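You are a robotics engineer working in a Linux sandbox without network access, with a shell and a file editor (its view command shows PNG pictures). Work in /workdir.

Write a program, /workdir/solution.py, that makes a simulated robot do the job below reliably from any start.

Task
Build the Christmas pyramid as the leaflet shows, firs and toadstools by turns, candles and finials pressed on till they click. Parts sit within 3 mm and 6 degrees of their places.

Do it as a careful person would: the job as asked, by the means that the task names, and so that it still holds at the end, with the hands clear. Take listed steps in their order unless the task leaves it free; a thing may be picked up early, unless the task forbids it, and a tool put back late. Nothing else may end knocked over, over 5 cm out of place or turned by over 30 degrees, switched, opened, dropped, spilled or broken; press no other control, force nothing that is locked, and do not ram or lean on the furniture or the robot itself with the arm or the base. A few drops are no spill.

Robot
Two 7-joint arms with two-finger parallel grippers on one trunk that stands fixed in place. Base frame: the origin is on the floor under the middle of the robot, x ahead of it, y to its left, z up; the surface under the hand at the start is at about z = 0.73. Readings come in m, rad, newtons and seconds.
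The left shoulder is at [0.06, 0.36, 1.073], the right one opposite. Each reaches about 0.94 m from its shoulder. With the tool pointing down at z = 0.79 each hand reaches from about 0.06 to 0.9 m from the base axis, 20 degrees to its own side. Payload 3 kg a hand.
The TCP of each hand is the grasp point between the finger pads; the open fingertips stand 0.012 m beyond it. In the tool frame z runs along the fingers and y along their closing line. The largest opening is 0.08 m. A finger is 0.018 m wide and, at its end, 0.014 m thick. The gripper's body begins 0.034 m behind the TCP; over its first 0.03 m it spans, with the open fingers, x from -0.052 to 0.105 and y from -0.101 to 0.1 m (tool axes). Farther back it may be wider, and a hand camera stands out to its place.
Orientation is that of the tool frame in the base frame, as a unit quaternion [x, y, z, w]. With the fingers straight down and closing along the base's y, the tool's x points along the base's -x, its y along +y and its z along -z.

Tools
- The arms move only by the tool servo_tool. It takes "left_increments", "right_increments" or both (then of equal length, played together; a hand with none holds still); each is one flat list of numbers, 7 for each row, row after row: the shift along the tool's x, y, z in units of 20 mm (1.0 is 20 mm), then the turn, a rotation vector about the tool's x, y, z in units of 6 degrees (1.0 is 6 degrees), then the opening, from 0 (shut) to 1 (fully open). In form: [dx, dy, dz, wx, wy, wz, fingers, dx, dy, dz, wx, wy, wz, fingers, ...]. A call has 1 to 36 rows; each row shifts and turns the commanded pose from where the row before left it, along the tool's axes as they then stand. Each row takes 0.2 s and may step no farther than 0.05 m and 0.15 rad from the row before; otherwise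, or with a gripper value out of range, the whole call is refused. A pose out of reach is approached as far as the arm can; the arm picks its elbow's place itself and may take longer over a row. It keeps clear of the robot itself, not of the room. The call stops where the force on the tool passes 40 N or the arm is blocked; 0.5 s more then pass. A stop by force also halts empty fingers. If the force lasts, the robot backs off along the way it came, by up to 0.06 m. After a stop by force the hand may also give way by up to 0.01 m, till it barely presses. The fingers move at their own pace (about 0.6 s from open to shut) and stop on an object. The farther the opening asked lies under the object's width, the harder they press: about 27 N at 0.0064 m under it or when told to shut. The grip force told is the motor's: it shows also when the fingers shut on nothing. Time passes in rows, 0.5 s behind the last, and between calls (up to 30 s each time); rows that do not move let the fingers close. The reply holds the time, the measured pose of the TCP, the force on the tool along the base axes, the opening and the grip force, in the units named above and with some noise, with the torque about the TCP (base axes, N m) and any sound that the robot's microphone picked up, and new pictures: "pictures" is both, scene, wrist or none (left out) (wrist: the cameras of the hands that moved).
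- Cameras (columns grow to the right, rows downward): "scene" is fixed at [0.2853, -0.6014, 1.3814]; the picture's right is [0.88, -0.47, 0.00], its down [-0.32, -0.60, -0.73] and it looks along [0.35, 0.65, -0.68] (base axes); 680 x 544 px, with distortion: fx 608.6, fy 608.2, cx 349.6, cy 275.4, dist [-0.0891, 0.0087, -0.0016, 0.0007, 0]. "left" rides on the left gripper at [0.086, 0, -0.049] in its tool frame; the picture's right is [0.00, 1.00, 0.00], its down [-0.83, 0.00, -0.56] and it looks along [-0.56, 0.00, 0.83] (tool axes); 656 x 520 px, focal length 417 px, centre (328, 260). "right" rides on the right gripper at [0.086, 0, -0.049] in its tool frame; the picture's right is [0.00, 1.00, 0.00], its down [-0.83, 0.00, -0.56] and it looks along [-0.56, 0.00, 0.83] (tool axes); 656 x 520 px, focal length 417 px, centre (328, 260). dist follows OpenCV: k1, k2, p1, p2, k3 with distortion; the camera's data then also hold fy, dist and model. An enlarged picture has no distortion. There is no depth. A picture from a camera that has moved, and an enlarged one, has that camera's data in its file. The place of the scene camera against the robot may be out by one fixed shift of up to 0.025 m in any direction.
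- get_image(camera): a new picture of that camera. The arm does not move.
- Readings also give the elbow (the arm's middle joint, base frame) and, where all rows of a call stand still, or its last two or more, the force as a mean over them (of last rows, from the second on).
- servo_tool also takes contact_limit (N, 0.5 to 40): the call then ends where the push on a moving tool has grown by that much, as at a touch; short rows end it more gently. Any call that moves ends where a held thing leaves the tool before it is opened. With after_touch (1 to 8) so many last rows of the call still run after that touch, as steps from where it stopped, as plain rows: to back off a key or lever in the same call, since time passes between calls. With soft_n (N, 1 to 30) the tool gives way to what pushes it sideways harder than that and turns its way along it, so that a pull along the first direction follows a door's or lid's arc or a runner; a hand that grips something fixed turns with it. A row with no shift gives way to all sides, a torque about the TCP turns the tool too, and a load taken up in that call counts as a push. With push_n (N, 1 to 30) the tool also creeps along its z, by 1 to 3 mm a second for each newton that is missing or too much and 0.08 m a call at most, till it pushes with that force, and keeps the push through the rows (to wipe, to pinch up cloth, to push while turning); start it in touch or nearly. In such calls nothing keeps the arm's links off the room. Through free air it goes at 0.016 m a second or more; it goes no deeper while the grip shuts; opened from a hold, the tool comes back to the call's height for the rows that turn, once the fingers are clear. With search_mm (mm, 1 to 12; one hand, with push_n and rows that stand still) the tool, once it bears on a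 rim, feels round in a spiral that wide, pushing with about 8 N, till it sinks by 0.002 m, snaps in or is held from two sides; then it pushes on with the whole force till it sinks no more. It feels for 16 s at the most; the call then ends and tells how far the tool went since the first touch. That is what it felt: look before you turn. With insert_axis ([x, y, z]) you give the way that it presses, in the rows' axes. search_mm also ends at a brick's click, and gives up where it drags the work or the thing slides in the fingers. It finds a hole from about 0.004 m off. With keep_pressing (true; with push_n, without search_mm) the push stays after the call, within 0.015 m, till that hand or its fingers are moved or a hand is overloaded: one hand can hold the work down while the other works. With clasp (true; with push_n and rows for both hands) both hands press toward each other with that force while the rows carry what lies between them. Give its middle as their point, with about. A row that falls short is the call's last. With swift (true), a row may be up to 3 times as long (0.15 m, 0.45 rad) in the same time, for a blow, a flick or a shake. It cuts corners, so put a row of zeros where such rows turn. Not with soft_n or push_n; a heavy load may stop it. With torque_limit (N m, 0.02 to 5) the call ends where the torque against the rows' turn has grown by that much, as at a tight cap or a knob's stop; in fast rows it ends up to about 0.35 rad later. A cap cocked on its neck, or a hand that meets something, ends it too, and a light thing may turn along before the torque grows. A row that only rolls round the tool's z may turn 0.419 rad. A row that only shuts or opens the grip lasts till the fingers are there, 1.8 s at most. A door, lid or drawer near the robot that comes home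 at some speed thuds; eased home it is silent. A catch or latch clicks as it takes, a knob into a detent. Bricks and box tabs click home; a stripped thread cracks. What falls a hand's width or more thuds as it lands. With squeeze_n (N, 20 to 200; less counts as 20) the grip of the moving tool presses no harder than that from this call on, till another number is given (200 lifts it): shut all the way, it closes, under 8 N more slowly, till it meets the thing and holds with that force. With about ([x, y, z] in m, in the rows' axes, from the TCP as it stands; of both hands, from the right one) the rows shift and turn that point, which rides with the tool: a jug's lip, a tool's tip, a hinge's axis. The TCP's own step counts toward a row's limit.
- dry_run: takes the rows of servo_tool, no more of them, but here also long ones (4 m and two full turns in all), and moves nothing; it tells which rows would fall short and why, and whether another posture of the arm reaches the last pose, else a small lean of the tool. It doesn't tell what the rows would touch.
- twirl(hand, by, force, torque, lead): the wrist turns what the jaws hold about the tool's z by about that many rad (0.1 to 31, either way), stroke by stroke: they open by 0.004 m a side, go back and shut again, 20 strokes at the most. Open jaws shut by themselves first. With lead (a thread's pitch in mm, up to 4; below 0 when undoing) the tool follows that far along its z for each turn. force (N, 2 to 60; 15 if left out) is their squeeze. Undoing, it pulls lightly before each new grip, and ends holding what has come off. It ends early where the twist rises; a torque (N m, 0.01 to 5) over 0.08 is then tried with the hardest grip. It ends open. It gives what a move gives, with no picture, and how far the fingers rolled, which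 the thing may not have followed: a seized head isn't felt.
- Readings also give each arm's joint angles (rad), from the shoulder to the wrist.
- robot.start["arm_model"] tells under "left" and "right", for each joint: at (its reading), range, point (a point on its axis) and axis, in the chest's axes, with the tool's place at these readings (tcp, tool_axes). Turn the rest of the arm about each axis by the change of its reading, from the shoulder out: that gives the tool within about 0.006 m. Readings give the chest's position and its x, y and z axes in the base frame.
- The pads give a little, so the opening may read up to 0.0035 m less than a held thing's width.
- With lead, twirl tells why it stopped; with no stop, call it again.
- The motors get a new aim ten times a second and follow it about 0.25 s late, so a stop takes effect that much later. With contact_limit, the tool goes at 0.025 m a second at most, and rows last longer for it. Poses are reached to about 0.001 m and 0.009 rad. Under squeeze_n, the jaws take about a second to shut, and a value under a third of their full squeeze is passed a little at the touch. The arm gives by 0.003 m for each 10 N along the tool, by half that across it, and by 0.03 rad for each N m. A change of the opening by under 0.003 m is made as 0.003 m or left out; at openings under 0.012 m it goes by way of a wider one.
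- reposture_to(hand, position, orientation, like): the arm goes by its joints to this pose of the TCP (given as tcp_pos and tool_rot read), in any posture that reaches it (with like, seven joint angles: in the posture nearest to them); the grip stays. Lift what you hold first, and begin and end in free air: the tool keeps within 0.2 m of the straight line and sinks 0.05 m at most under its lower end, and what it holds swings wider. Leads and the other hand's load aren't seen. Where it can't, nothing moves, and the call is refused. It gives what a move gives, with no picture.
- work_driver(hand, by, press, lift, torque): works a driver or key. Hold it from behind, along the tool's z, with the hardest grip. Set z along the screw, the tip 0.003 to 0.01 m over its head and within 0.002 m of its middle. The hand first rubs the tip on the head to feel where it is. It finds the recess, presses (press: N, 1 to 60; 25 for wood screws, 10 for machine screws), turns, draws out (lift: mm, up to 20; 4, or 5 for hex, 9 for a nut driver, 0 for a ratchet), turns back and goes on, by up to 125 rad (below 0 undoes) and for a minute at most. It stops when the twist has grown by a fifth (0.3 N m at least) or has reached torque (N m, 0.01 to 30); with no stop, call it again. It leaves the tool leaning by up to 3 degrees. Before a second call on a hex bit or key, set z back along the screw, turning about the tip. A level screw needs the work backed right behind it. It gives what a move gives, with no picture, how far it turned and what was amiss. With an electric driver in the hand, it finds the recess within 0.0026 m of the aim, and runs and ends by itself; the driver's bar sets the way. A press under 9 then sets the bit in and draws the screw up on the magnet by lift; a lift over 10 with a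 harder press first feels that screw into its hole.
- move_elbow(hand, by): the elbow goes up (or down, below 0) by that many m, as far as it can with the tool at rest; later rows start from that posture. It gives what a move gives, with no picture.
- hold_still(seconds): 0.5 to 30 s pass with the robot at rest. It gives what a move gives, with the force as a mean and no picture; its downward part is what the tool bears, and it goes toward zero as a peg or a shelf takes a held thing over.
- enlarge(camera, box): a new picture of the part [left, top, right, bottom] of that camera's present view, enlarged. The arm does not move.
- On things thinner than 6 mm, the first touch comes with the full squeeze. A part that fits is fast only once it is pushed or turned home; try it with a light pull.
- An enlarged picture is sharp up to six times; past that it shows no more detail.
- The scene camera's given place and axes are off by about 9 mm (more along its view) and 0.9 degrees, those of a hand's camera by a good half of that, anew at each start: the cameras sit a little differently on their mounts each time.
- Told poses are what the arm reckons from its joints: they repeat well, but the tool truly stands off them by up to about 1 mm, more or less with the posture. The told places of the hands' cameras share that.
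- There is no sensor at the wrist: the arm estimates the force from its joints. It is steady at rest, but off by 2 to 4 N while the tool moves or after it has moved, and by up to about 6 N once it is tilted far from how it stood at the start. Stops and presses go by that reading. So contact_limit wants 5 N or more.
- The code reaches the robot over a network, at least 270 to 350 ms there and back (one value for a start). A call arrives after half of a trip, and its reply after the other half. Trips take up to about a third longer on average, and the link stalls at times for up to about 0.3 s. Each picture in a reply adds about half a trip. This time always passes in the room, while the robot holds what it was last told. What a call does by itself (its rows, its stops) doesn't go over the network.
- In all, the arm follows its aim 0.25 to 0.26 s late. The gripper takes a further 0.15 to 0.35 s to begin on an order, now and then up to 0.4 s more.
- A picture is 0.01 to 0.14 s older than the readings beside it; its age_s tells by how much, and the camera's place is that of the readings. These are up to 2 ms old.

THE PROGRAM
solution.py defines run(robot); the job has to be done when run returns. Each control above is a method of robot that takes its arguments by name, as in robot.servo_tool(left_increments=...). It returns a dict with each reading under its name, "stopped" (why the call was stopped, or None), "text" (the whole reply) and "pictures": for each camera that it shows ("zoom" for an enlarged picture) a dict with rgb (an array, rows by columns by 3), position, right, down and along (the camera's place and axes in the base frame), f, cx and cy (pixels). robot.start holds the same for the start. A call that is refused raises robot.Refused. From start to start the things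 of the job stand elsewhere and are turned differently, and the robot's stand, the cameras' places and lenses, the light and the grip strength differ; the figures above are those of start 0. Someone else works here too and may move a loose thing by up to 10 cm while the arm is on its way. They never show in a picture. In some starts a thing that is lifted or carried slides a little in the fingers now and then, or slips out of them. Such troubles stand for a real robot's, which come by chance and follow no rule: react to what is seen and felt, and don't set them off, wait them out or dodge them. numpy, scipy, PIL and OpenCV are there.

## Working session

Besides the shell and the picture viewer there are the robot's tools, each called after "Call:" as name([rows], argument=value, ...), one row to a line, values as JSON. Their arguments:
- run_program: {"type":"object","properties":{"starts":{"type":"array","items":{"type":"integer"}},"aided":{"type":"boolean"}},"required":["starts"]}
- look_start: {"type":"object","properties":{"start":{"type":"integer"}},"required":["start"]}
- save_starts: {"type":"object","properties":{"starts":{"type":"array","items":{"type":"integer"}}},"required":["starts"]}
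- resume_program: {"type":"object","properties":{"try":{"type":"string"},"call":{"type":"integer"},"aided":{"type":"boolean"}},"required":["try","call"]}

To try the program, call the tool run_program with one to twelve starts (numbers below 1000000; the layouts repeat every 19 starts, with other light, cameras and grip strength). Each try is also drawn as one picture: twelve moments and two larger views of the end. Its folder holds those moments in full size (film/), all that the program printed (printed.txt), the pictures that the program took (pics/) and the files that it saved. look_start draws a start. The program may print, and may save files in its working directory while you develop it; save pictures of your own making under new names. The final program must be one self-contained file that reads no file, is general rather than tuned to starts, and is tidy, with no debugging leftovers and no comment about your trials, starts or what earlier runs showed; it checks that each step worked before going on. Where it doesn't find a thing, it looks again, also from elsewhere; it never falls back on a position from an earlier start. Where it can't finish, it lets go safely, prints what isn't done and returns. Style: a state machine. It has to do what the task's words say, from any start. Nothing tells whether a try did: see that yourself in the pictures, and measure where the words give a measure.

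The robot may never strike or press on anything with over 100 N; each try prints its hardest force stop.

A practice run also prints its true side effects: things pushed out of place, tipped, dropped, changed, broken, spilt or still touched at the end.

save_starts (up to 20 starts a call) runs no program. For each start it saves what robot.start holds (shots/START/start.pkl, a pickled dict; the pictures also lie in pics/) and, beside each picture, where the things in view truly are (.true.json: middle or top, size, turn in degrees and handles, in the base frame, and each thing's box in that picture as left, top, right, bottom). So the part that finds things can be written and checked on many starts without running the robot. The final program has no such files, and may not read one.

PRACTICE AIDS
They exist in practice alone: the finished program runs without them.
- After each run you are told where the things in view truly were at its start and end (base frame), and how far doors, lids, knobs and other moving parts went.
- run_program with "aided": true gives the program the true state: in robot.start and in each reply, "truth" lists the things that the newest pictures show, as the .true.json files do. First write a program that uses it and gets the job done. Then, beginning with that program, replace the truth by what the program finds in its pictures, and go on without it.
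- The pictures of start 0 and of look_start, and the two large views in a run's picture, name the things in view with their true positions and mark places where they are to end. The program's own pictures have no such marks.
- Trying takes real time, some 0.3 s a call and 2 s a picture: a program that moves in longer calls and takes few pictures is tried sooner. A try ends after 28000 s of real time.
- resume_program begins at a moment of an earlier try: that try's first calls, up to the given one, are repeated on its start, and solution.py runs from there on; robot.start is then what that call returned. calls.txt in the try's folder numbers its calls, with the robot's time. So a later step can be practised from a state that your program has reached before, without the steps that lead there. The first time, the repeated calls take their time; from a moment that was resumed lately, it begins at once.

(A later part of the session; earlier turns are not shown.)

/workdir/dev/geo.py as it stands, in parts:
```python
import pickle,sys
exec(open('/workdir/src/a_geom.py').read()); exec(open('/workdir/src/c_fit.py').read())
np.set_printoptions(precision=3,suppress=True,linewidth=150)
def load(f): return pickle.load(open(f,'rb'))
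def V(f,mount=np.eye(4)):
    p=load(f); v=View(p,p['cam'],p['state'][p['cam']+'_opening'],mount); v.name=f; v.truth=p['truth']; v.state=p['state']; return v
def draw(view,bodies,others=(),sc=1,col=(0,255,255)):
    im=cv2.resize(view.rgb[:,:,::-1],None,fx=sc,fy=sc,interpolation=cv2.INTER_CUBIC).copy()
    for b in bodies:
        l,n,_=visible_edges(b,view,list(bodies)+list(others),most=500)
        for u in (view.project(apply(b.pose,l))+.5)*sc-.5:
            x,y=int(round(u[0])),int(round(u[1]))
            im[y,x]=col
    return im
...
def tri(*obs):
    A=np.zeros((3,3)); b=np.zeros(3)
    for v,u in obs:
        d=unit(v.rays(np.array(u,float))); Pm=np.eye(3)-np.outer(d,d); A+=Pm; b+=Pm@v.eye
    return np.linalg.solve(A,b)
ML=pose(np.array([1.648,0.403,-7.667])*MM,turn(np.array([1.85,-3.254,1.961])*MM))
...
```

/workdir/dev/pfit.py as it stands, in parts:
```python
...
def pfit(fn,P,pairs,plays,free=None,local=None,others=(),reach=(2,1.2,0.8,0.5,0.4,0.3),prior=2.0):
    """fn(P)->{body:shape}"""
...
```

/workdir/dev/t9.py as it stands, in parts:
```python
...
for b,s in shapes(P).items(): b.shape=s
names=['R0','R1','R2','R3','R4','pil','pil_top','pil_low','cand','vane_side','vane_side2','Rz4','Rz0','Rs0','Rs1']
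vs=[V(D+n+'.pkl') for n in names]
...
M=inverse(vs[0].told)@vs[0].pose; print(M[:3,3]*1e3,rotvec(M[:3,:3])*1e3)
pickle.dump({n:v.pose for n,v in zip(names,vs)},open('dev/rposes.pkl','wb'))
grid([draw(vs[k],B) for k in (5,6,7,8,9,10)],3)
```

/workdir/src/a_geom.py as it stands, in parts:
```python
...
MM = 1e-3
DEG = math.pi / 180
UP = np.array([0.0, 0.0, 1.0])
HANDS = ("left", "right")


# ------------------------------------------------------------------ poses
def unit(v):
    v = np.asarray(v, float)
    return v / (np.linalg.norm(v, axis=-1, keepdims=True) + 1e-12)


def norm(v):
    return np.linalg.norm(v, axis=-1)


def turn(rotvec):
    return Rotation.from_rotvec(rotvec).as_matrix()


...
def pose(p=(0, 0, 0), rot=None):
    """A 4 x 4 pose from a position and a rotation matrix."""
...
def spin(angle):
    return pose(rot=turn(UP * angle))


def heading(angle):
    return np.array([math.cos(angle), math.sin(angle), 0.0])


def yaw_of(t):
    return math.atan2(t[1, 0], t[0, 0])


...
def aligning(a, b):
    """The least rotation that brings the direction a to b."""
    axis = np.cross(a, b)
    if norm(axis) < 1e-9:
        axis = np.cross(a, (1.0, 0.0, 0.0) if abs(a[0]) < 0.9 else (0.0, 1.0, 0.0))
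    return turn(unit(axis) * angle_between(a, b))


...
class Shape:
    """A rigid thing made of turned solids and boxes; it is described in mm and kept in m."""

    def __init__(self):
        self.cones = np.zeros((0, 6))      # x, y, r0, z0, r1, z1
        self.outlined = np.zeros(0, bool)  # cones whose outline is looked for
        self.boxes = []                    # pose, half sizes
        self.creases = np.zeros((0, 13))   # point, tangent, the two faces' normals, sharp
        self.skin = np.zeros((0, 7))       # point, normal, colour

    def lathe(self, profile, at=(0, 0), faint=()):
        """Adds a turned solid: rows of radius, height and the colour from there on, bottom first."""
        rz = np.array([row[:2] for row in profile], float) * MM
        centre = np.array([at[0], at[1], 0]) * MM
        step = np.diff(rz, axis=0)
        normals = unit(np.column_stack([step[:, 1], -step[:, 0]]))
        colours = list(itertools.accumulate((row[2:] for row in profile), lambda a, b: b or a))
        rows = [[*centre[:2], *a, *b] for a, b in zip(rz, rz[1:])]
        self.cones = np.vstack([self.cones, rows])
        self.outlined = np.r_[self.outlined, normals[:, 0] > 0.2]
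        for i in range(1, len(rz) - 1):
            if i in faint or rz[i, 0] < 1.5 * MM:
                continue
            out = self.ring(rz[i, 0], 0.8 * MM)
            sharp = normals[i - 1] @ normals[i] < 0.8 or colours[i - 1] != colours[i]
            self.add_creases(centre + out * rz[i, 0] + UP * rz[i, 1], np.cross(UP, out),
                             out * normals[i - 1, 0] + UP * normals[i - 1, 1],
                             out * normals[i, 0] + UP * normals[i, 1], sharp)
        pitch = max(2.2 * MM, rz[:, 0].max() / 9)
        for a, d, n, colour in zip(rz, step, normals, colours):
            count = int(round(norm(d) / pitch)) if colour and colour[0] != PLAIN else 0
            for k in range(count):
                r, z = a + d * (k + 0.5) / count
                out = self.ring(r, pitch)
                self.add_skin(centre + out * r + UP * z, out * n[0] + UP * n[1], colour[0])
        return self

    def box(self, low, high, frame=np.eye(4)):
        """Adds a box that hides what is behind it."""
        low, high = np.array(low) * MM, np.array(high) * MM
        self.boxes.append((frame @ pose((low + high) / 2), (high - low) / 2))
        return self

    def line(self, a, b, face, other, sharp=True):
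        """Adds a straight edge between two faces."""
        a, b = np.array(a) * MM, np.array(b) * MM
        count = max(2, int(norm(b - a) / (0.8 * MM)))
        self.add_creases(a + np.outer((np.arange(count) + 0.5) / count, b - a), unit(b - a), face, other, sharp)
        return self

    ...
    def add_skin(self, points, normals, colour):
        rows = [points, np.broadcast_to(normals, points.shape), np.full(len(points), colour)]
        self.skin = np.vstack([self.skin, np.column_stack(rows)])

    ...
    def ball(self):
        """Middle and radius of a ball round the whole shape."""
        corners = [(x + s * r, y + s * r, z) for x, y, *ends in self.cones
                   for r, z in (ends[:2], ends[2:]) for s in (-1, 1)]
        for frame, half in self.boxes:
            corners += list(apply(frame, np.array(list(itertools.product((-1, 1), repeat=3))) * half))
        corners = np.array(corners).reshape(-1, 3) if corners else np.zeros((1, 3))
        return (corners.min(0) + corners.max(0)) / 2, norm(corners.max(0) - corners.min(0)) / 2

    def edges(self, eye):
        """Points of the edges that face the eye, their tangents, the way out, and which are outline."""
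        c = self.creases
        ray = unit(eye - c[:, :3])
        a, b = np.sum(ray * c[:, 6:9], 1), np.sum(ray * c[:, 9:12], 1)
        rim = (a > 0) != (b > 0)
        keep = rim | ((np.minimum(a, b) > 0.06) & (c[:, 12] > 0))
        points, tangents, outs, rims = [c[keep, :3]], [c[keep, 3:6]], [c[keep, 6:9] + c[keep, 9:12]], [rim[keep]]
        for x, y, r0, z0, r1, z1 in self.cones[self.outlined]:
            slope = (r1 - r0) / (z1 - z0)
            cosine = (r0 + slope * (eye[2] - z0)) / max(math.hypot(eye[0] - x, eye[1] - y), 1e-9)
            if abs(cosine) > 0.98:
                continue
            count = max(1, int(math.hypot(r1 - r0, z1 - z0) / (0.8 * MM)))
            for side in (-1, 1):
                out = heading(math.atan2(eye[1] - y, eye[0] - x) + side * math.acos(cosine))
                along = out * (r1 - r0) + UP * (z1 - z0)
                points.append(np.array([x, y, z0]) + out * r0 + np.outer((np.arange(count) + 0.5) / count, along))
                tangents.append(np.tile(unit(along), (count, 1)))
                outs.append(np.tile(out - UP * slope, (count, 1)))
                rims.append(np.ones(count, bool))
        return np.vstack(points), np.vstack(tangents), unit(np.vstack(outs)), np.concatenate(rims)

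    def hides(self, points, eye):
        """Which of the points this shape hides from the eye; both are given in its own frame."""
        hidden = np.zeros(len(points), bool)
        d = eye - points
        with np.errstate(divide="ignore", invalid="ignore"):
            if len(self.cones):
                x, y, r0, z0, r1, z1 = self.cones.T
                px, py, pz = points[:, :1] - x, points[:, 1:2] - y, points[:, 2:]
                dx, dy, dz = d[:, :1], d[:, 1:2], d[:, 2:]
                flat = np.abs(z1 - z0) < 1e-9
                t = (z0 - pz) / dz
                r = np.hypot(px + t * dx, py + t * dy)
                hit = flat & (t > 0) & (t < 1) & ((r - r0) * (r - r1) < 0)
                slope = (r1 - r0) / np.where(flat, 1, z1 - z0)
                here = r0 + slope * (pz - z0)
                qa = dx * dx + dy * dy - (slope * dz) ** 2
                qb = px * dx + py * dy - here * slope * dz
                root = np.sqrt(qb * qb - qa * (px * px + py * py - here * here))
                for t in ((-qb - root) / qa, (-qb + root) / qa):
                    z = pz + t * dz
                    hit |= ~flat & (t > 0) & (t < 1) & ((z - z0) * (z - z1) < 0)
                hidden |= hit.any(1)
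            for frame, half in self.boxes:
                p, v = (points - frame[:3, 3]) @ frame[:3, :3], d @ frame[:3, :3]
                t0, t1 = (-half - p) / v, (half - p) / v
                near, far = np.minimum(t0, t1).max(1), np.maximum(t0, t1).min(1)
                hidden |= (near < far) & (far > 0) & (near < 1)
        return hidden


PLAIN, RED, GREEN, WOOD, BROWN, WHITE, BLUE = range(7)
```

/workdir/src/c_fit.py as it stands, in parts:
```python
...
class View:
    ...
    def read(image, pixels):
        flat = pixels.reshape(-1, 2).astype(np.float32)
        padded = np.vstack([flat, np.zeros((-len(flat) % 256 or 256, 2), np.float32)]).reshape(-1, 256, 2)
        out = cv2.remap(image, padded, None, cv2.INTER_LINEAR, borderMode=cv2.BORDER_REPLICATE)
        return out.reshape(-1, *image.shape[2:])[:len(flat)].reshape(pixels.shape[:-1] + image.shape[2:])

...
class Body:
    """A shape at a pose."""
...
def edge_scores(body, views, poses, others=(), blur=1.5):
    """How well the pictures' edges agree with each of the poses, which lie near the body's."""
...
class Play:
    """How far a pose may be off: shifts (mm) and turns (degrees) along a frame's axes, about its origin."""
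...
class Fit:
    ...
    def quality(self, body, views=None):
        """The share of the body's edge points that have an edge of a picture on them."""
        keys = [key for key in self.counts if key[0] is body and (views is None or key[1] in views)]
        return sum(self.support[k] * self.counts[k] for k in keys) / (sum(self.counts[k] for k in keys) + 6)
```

View /workdir/view/b.png

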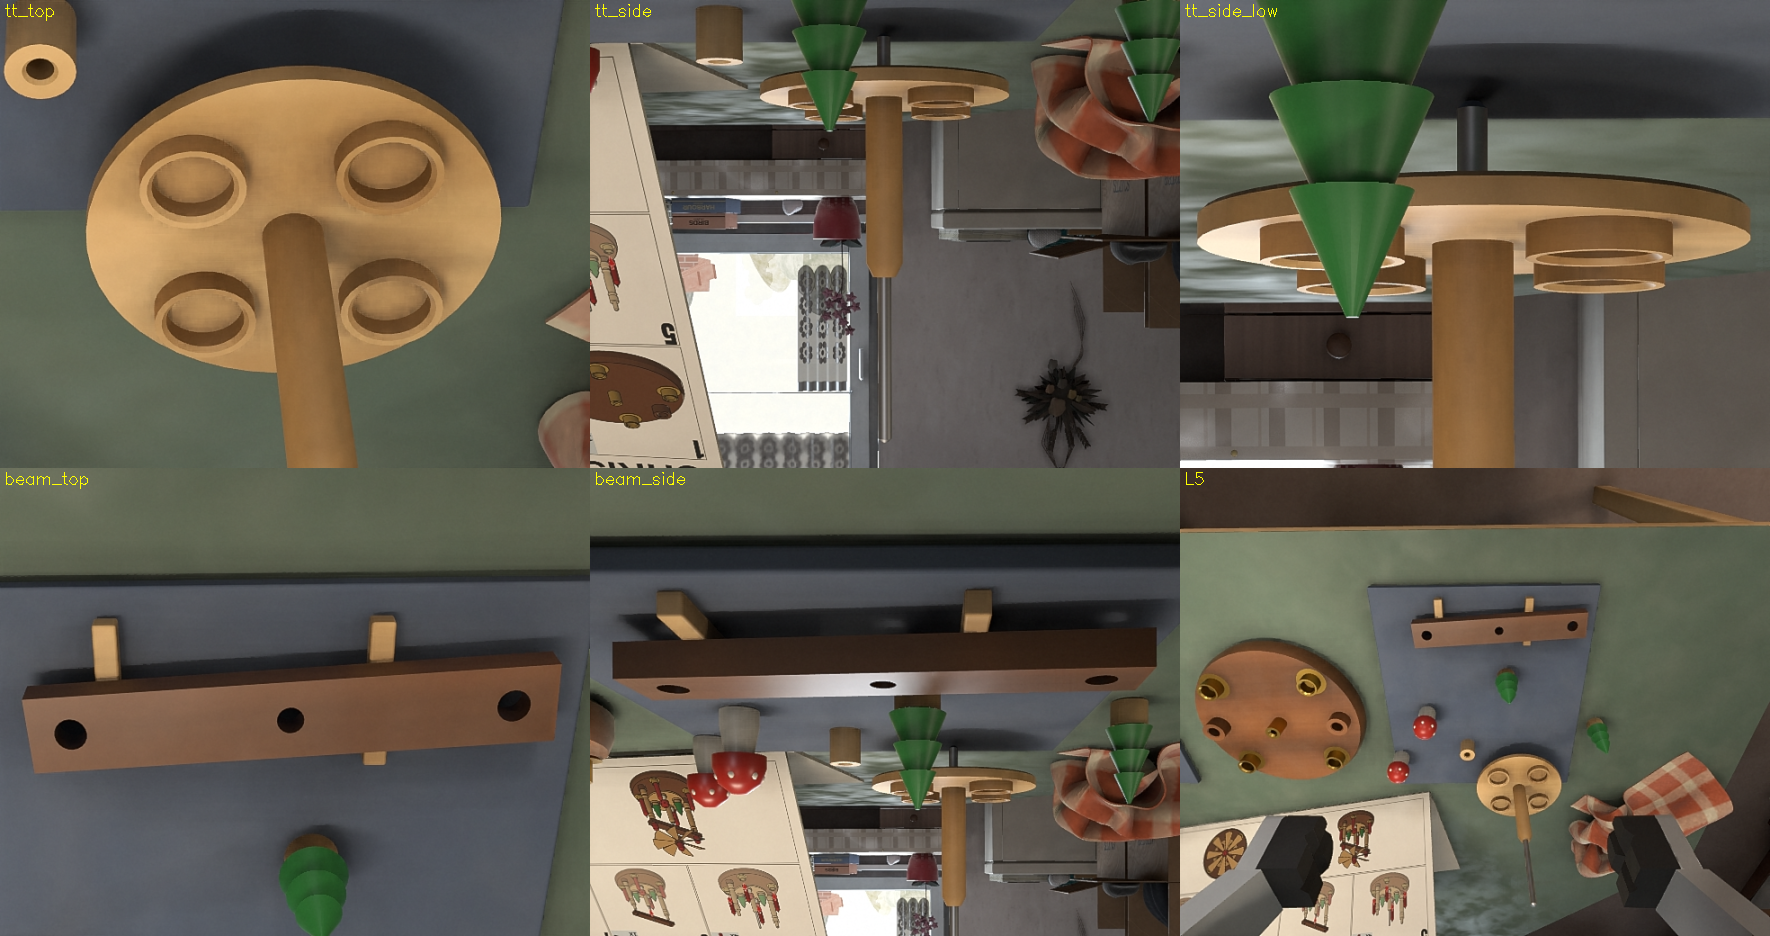

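```bash
cd /workdir; python - <<'EOF'
s=open('src/a_geom.py').read()
a=s.index('    def box(self'); b=s.index('    def line(self')
s=s[:a]+'''    def prism(self, outline, z0, z1, colour=PLAIN, frame=np.eye(4), edged=True):
        """Adds a convex outline, listed anticlockwise, drawn out from z0 to z1 in the given frame."""
        rot, origin = frame[:3, :3], frame[:3, 3] / MM
        low, high = (np.array([(x, y, z) for x, y in outline]) @ rot.T + origin for z in (z0, z1))
        up = rot[:, 2]
        sides = unit(np.cross(np.roll(low, -1, 0) - low, up))
        normals = np.vstack([sides, up, -up])
        self.blocks.append((normals, np.sum(normals * np.vstack([low, high[:1], low[:1]]), 1) * MM))
        self.corners = np.vstack([self.corners, low * MM, high * MM])
        for i in range(len(low) if edged else 0):
            self.line(low[i - 1], low[i], sides[i - 1], -up)
            self.line(high[i - 1], high[i], sides[i - 1], up)
            self.line(low[i], high[i], sides[i - 1], sides[i])
        if colour != PLAIN:
            extent = np.array(outline, float)
            grid = np.mgrid[-200:200:4, -200:200:4].reshape(2, -1).T + 2.0
            grid = grid[np.all((grid > extent.min(0)) & (grid < extent.max(0)), 1)]
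            for z, side in ((z0, -1), (z1, 1)):
                points = (np.column_stack([grid, np.full(len(grid), z)]) @ rot.T + origin) * MM
                inside = np.all(points @ sides.T < self.blocks[-1][1][:-2] - 1.5 * MM, 1)
                self.add_skin(points[inside], up * side, colour)
        return self

'''+s[b:]
s=s.replace("        self.boxes = []                    # pose, half sizes\n","        self.blocks = []                   # the normals and offsets of each one's faces\n        self.corners = np.zeros((0, 3))    # points that span it all\n")
s=s.replace('turned solids and boxes','turned solids and prisms')
a=s.index('        corners = [(x + s'); b=s.index('    def edges(self')
s=s[:a]+'''        low, high = self.corners.min(0), self.corners.max(0)
        return (low + high) / 2, norm(high - low) / 2

'''+s[b:]
s=s.replace("        self.outlined = np.r_[","        self.corners = np.vstack([self.corners] + [centre + rz[:, [0, 0, 1]] * (s, s, 1) for s in (-1, 1)])\n        self.outlined = np.r_[")
a=s.index('            for frame, half in self.boxes:'); b=s.index('        return hidden')
s=s[:a]+'''            for normals, offsets in self.blocks:
                rate = d @ normals.T
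                t = (offsets - points @ normals.T) / np.where(np.abs(rate) < 1e-12, 1e-12, rate)
                near, far = np.where(rate < -1e-12, t, 0).max(1), np.where(rate < -1e-12, 1, t).min(1)
                hidden |= np.maximum(near, 0) < np.minimum(far, 1)
'''+s[b:]
s=s.replace("\n\nPLAIN, RED, GREEN, WOOD, BROWN, WHITE, BLUE = range(7)\n","")
s=s.replace('HANDS = ("left", "right")\n','HANDS = ("left", "right")\nPLAIN, RED, GREEN, WOOD, BROWN, WHITE, BLUE = range(7)\n')
open('src/a_geom.py','w').write(s)
EOF
cat > dev/t10.py <<'EOF'
exec(open('/workdir/dev/pfit.py').read())
def tt(P):
    s=Shape().lathe([(0,0),(1.7,0),(P['pr'],1.5),(P['pr'],P['d0']),(P['R0'],P['d0']),(P['R'],P['d1']),(P['R'],P['d2']),(P['sr'],P['d2']),(P['sr'],P['s1']),(P['s2r'],P['s2']),(P['rr'],P['s2']),(P['rr'],P['r1']),(P['r2'],178),(0,178)])
    for k in range(4):
        h=heading(k*math.pi/2+P['a']*DEG)*P['c']
        s.lathe([(P['so'],P['d2']),(P['so'],P['sh']),(P['sc'],P['sh']),(P['si'],P['sh']-P['sd']),(P['si'],P['d2'])],h[:2],faint=(3,))
    return s
def beam(P):
    L,W=P['L'],P['W']
    s=Shape().prism([(-L,-W),(L,-W),(L,W),(-L,W)],0,P['H'])
    for x,r in((-P['hx'],P['he']),(0,P['hc']),(P['hx'],P['he'])): s.lathe([(r+1,P['H']),(r,P['H']),(r,0)],(x,0))
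    return s
def fir(P): return Shape().lathe([(0,0),(9,0),(10,1),(P['f0'],P['fz0']),(P['f1'],P['fz0']),(P['f2'],P['fz1']),(P['f3'],P['fz1']),(P['f4'],P['fz2']),(P['f5'],P['fz2']),(P['f6'],56),(0,56)])
def toad(P): return Shape().lathe([(0,0),(9,0),(10,1),(P['t0'],P['tz0']),(P['t1'],P['tz1']),(P['t2'],P['tz1']),(P['t3'],P['tz2']),(P['t4'],P['tz3']),(P['t5'],43),(0,43)],faint=(3,6,7))
def peg(P): return Shape().lathe([(P['g'],0),(P['g'],P['gh']),(P['gc'],P['gh']),(3.2,P['gh']-1.2),(3.2,0)],faint=(3,))
P=dict(pr=3,d0=20.5,R0=52,R=54,d1=22,d2=27.5,sr=8,s1=98,s2r=6,s2=105,rr=3,r1=176.5,r2=1,a=45,c=32,so=13.5,sh=33.5,sc=11.8,si=10.6,sd=1.2,L=86,W=13,H=12,hx=72,he=5.5,hc=4,
 f0=10,fz0=15,f1=12.4,f2=6.5,fz1=28,f3=10.4,f4=5.2,fz2=40,f5=7.9,f6=.8,t0=10,tz0=10,t1=7,tz1=24,t2=13.4,t3=13.4,tz2=30,t4=10.8,tz3=38,t5=4,g=8,gh=20,gc=4.4)
mk=lambda x,y,z,a=0:Body(None,pose((x,y,z))@spin(a*DEG))
T=mk(.82,.405,.74,95); Bm=mk(.608,.375,.748,93); F=[mk(.746,.499,.73),mk(.67,.385,.74)]; S_=[mk(.72,.293,.74),mk(.789,.254,.74)]
names=['L5','tt_top','tt_side','tt_side_low','tt_side_top','beam_top','beam_side','fir0','fir1','toad0','toad1']
vs=[V(D+n+'.pkl',ML) for n in names]
g=tri((vs[1],(40/.9,70/.9)),(vs[2],((719-590)/.9,62/.9))); print(g); G=mk(g[0],g[1],.74)
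def shapes(P): return {T:tt(P),Bm:beam(P),G:peg(P),**{b:fir(P) for b in F},**{b:toad(P) for b in S_}}
for b,s in shapes(P).items(): b.shape=s
B=list(shapes(P))
loc=Play(np.eye(4),1,0.15)
def plays():
    grp={}
    for v in vs: grp.setdefault(tuple(np.round(v.told[:3,3],2)),[]).append(v)
    return [(vs,loc)]+[([b],Play(b.pose,(.7,.7,0.1),(.3,.3,2) if b in(T,Bm) else 0)) for b in B]+[(g,Play(g[0].tool,0.5,0.06)) for g in grp.values()]
f=Fit([(b,v) for v in vs for b in B],plays(),local=loc,reach=2*MM); print(f.amounts[0],[round(f.quality(b),2) for b in B])
P,f=pfit(shapes,P,[(b,v) for v in vs for b in B],plays(),local=loc,reach=(2,1.5,1.2,1,0.8,0.6,0.5,0.4))
print(yaw_of(T.pose)/DEG)
grid([draw(vs[k],B) for k in (1,3,2,5,8,9)],3)
EOF
time python dev/t10.py | grep -v '^ ' | cut -c1-1000
```

```text
[0.771 0.339 0.761]
[ 1.258  0.515 -0.439  1.374 -0.692 -0.415] [0.7, 0.97, 0.61, 0.95, 0.96, 0.88, 0.94]
pr=2.97(0.03) d0=22.04(0.05) R0=52.74(0.17) R=53.81(0.03) d1=22.97(0.03) d2=28.00(0.03) sr=7.98(0.01) s1=99.71(0.42) s2r=4.90(0.07) s2=105.83(0.04) rr=3.03(0.01) r1=176.03(0.06) r2=0.03(0.18) a=45.03(1.41) c=33.60(0.02) so=12.51(0.02) sh=33.97(0.02) sc=12.20(0.03) si=10.60(2.00) sd=1.20(2.00) L=85.82(0.04) W=13.01(0.02) H=11.99(0.02) hx=71.83(0.03) he=5.25(0.01) hc=4.35(0.02) f0=9.94(0.02) fz0=14.93(0.02) f1=12.41(0.01) f2=6.84(0.02) fz1=27.93(0.02) f3=10.48(0.01) f4=4.91(0.02) fz2=39.90(0.02) f5=7.95(0.01) f6=0.78(0.02) t0=10.00(0.02) tz0=9.12(0.14) t1=6.91(0.03) tz1=24.00(0.01) t2=13.41(0.02) t3=13.46(0.03) tz2=30.12(0.09) t4=10.46(0.04) tz3=37.93(0.04) t5=3.66(0.03) g=8.97(0.01) gh=20.16(0.11) gc=4.43(0.01)
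support [0.82 1.   0.84 1.   0.94 0.73 0.83 0.74 0.   0.96 0.   0.   0.   0.   0.97 0.   0.99 0.99 0.99 1.   0.   0.95 0.   0.   0.   1.   0.   0.   1.
94.8626068288661
real	0m26.237s
user	0m40.573s
sys	0m0.250s
```

View /workdir/view/a.png

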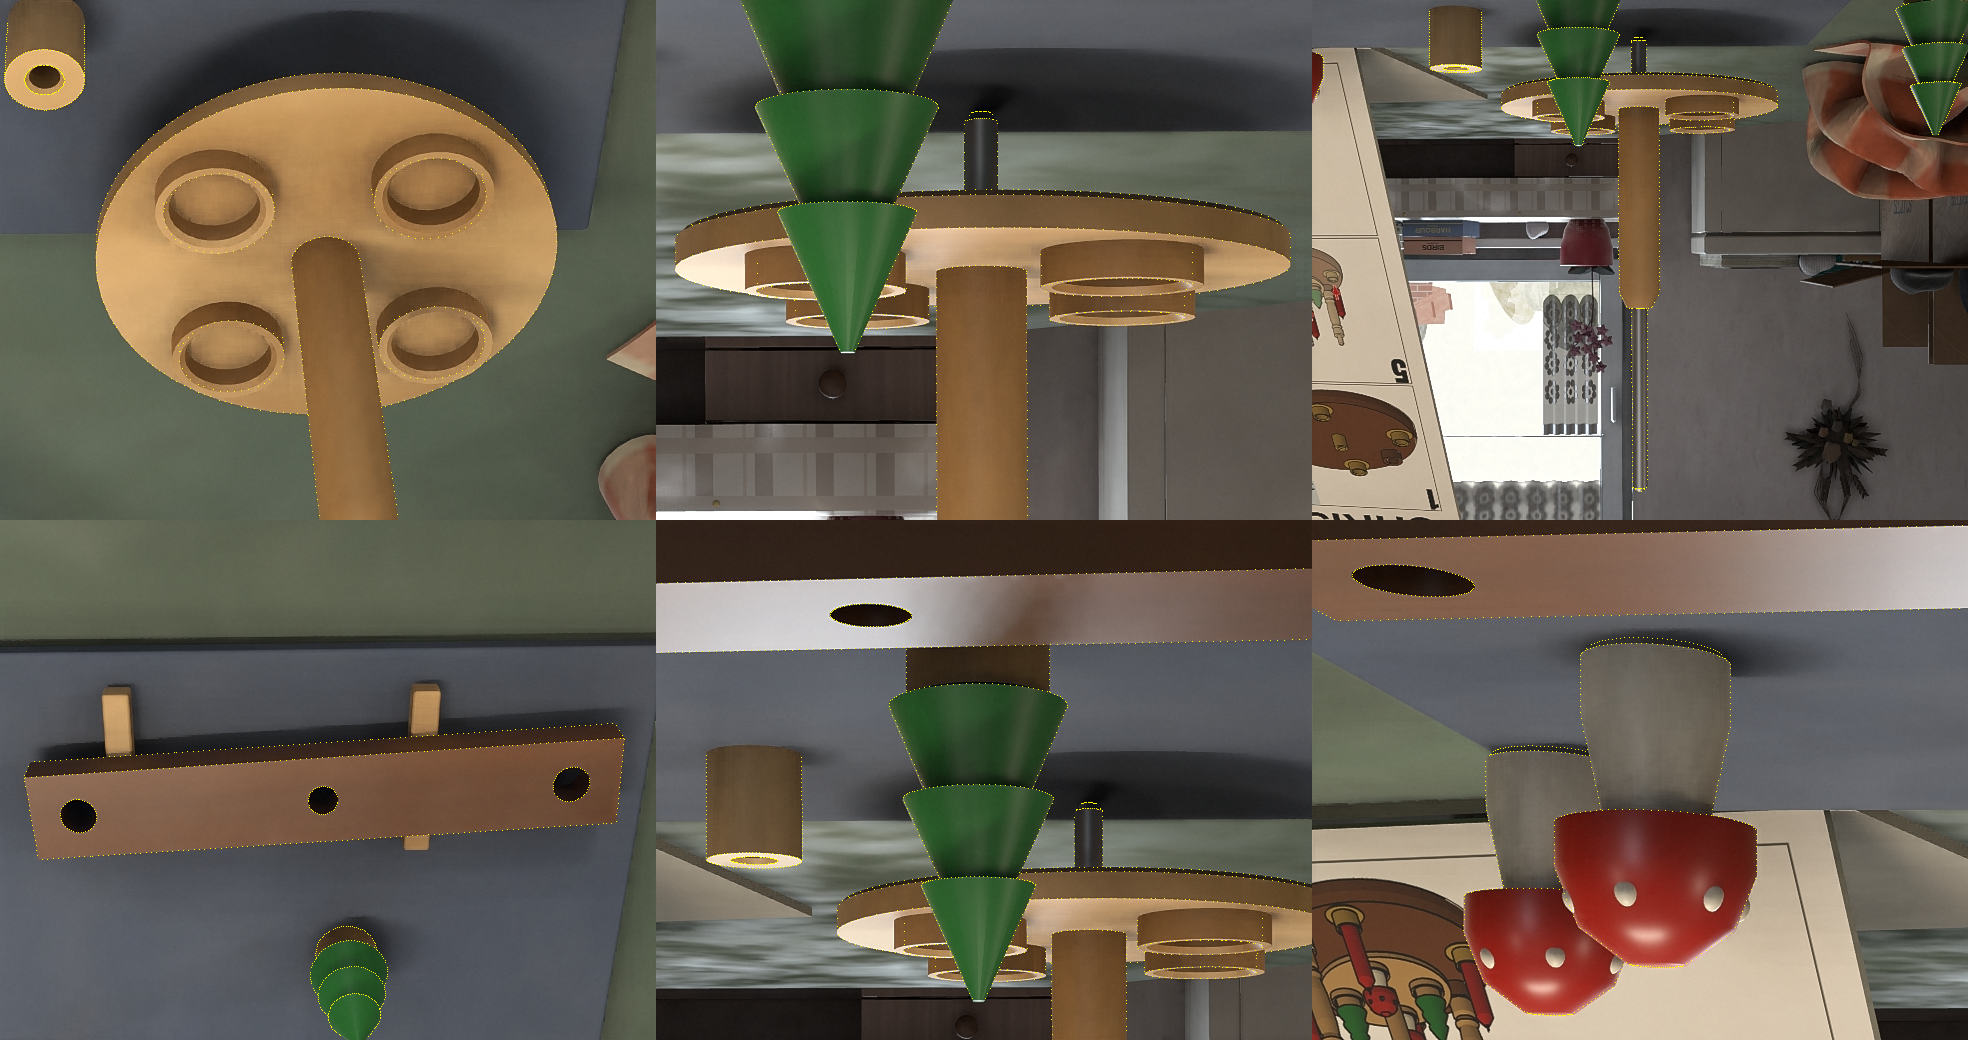

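```bash
cd /workdir; sed -i 's/c=32,so=13.5,sh=33.5,sc=11.8/c=35,so=13.8,sh=34,sc=11.8/; s/d0=20.5/d0=22/; s/d1=22,d2=27.5/d1=23,d2=28/; s/r2=1,a=45/r2=.5,a=45/; s/g=8,/g=9,/' dev/t10.py; sed -i "s/local=loc,reach=(2,1.5,1.2,1,0.8,0.6,0.5,0.4))/local=loc,reach=(1,0.8,0.6,0.5,0.4),free='c so sh sc r1 r2'.split())/" dev/t10.py; python dev/t10.py | grep -v '^ ' | cut -c1-300; cp view/a.png view/b.png
cat > dev/t11.py <<'EOF'
exec(open('/workdir/dev/pfit.py').read())
MR=pose(np.array([-1.971,-2.925,-3.934])*MM,turn(np.array([-3.282,1.716,-3.075])*MM))
RP=load('dev/rposes.pkl')
def vane(P):
    s=Shape().lathe([(0,0),(14,0),(14,24),(10,24),(10,44),(5,49),(0,49)])
    for k in range(8):
        fr=spin(k*math.pi/4+P['a']*DEG)@pose((0,0,P['z']*MM),turn((P['p']*DEG,0,0)))
        s.prism([(P['x0'],-P['w0']),(P['x1'],-P['w1']),(P['x2'],0),(P['x1'],P['w1']),(P['x0'],P['w0'])],-P['t'],P['t'],frame=fr)
    return s
def fin(P): return Shape().lathe([(0,12),(5,12),(5,1.3),(P['hc'],0),(P['r0'],0),(P['r0'],P['z1']),(P['r2'],P['z2']),(P['r3'],23),(0,23)],faint=(2,))
P=dict(a=0,z=14,p=-28,x0=12,w0=4,x1=81,w1=19,x2=84,t=1,hc=6.2,r0=9.5,z1=13,r2=8,z2=19.5,r3=3)
names=['R0','R1','R2','R3','R4','Rz4','Rz0','vane_side2','cand']
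vs=[V(D+n+'.pkl') for n in names]
for v,n in zip(vs,names): v.pose=RP[n]
best=[]
for p in(-30,30):
  for a in(0,22.5):
    b=Body(vane({**P,'p':p,'a':a}),pose((.746,-.171,.75))@spin(-92*DEG)); best.append((edge_scores(b,vs[:5],b.pose[None],blur=3)[0],p,a))
print(best); _,P['p'],P['a']=max(best)
b=Body(vane(P),pose((.746,-.171,.75))@spin(-92*DEG))
P,f=pfit(lambda P:{b:vane(P)},P,[(b,v) for v in vs[:7]],[([b],Play(b.pose,(1,1,.3),(1,1,1)))],free='z p w0 x1 w1 x2 t'.split(),reach=(4,3,3,2,2,1.5,1,1,.7,.5),prior=5)
fv=[V(D+n+'.pkl',MR) for n in('fin0','fins0')]
best=[]
for a in range(0,360,5):
    c=Body(fin(P),pose((.597,-.106,.7495),aligning(UP,heading(a*DEG)))@pose((0,0,-.0115))); best.append((edge_scores(c,fv,c.pose[None],blur=6)[0],a,c))
_,a,c=max(best,key=lambda x:x[0]); print(a)
pl=lambda:[([c],Play(c.pose,1,2))]+[([v],Play(v.tool,.4,.05)) for v in fv]
Fit([(c,v) for v in fv],pl(),reach=2*MM)
P,f=pfit(lambda P:{c:fin(P)},P,[(c,v) for v in fv],pl(),free='r0 z1 r2 z2 r3'.split(),reach=(1,1,.7,.5,.3))
grid([draw(vs[k],[b]) for k in (5,6,7)]+[draw(v,[c]) for v in fv]+[cv2.imread('view/b.png')[:520,:656]],3)
EOF
python dev/t11.py | cut -c1-400
```

```text
[0.771 0.339 0.761]
[ 1.3   -0.229 -0.971  0.598 -0.782 -0.077] [0.85, 0.97, 0.95, 0.95, 0.96, 0.88, 0.94]
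c=35.01(0.02) so=13.48(0.01) sh=34.06(0.01) sc=11.62(0.02) r1=176.50(0.03) r2=0.66(0.15)
support [0.8  1.   0.84 1.   0.94 1.   1.   0.94 0.   0.96 0.   0.   0.   0.   0.94 0.   0.99 0.95 0.98 0.95 0.   0.97 0.   0.   0.   0.9  0.   0.   0.85
95.01474287906925
[(np.float64(0.23479323769512436), -30, 0), (np.float64(0.2861533223328353), -30, 22.5), (np.float64(0.488932444225361), 30, 0), (np.float64(0.19035092508767032), 30, 22.5)]
z=15.14(0.07) p=25.36(0.10) w0=4.08(0.02) x1=80.13(0.04) w1=19.06(0.03) x2=84.25(0.04) t=0.10(0.02)
support [0.99 0.99 0.97 1.   0.99 1.   0.89]
240
r0=9.57(0.02) z1=10.30(0.14) r2=7.98(0.02) z2=18.76(0.04) r3=1.98(0.08)
support [0.27 0.38]
```

View /workdir/view/a.png

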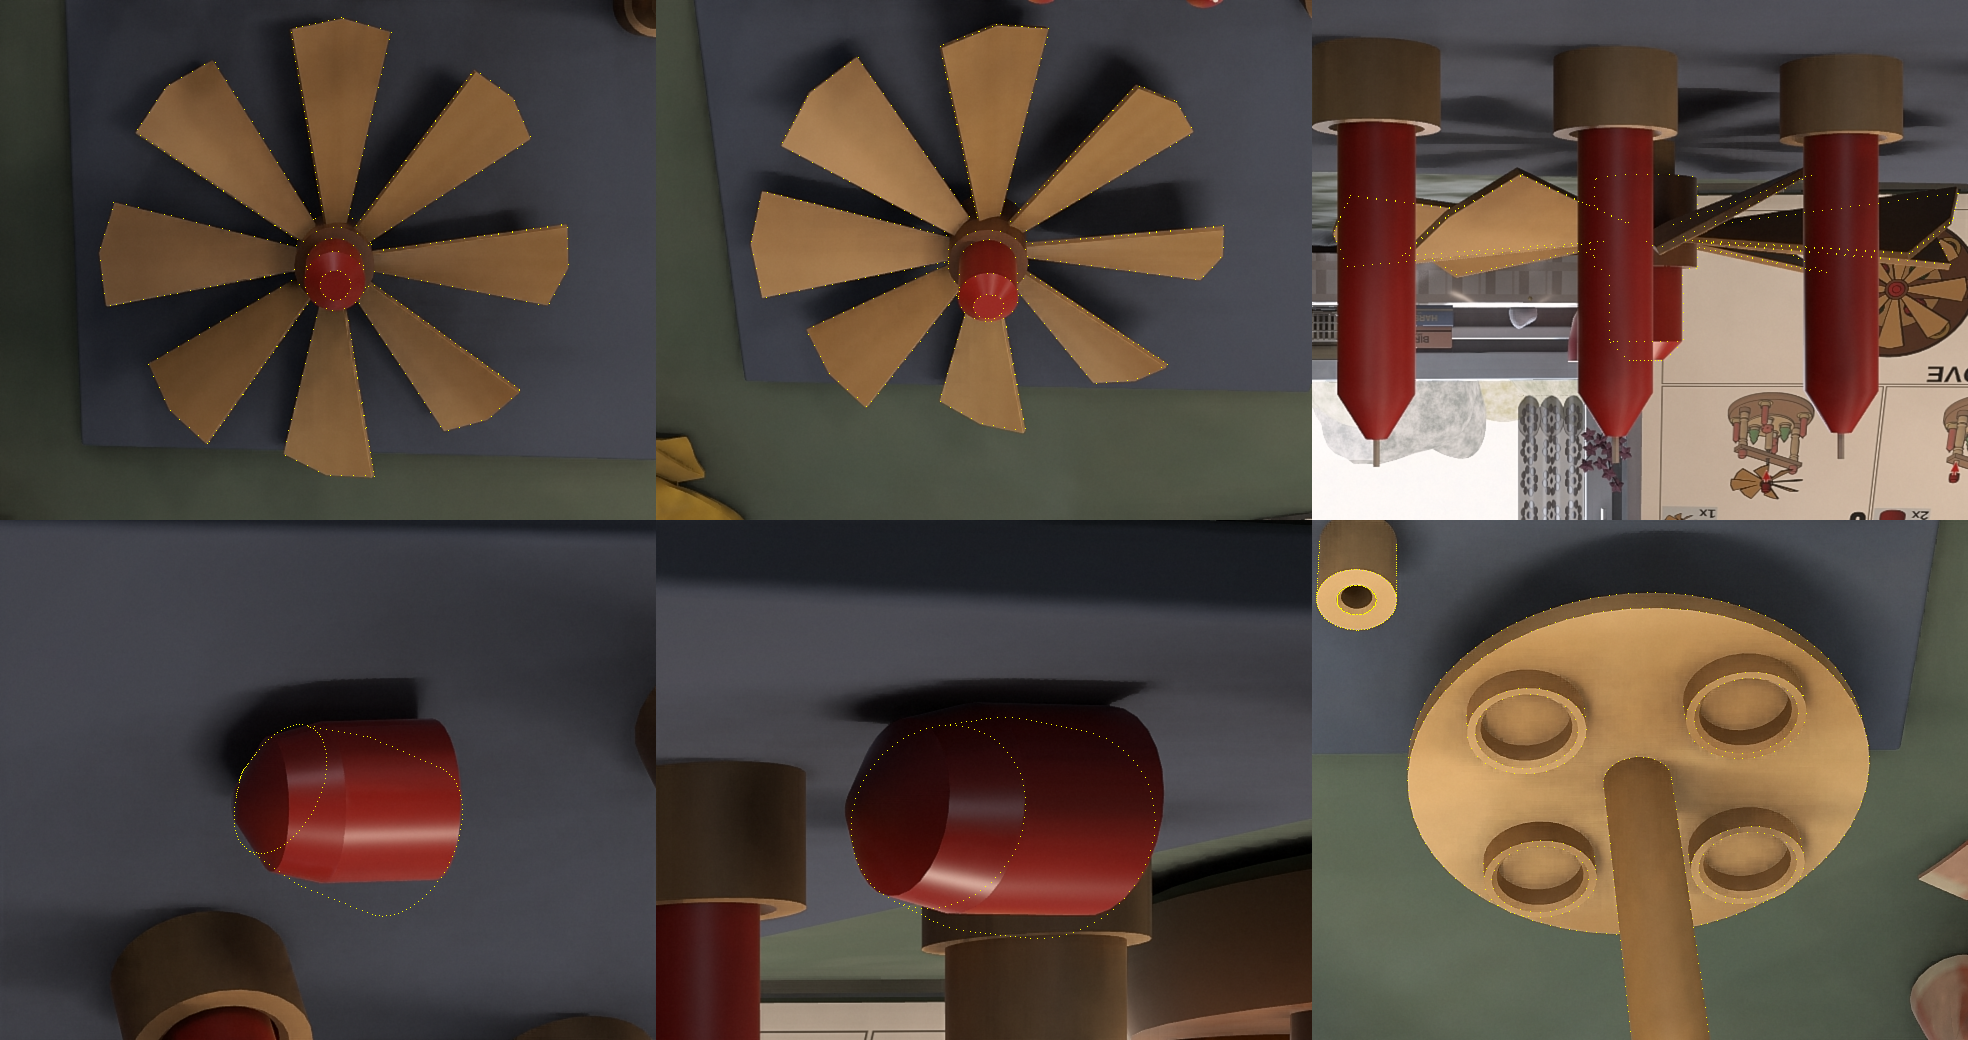

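```bash
cd /workdir; cat > dev/t12.py <<'EOF'
exec(open('/workdir/dev/pfit.py').read())
MR=pose(np.array([-1.971,-2.925,-3.934])*MM,turn(np.array([-3.282,1.716,-3.075])*MM))
def fin(P): return Shape().lathe([(0,12),(5,12),(5,1.3),(P['hc'],0),(P['r0'],0),(P['r0'],P['z1']),(P['r2'],P['z2']),(P['r3'],23),(0,23)],faint=(2,))
P=dict(hc=6.2,r0=9.5,z1=13,r2=8,z2=19.5,r3=3)
fv=[V(D+n+'.pkl',MR) for n in('fin0','fins0')]
gv=[V(D+n+'.pkl',MR) for n in('fin1','fins1')]
c=Body(fin(P),pose((.597,-.106,.7495),aligning(UP,heading(-88*DEG)))@pose((0,0,-.0115)))
ax=heading(-40*DEG)*math.sin(104*DEG)+UP*math.cos(104*DEG)
best=[]
for a in range(0,360,5):
  for dx in(-1,0,1):
   for dy in(-1,0,1):
    ax=heading(a*DEG)*math.sin(104*DEG)+UP*math.cos(104*DEG)
    d=Body(c.shape,pose((.578+dx*MM,-.322+dy*MM,.7395),aligning(UP,ax))@pose((0,0,-.0115))); best.append((edge_scores(d,gv,d.pose[None],blur=3)[0],a,d))
_,a,d=max(best,key=lambda x:x[0]); print(a)
pl=lambda:[([x],Play(x.pose,1,3)) for x in(c,d)]+[([v],Play(v.tool,.4,.05)) for v in fv+gv]
pairs=[(c,v) for v in fv]+[(d,v) for v in gv]
Fit(pairs,pl(),reach=3*MM)
P,f=pfit(lambda P:{c:fin(P),d:fin(P)},P,pairs,pl(),free='hc r0 z1 r2 z2 r3'.split(),reach=(1,1,.7,.5,.3))
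print(math.degrees(math.acos(d.pose[2,2])))
ims=[draw(v,[c]) for v in fv]+[draw(gv[1],[d])]
for n in('rightfa','rightfb','rightfc'):
    v=V(f'runs/007_start21/{n}.pkl'); ims.append((255*(v.rgb[:,:,::-1]/255.)**.55).astype('u1')); print(v.f,v.centre,v.opening)
grid(ims,3)
EOF
python dev/t12.py | cut -c1-400
```

```text
0
hc=6.33(0.01) r0=9.63(0.01) z1=13.23(0.06) r2=8.12(0.01) z2=19.29(0.02) r3=2.55(0.05)
support [0.97 0.99 0.97 0.94]
103.57810901673248
1204.5 [ 947.1 -231.6] 0.08
1204.5 [-292.1 -231.6] 0.08
1062.8 [ 327.5 -143.2] 0.0235
```

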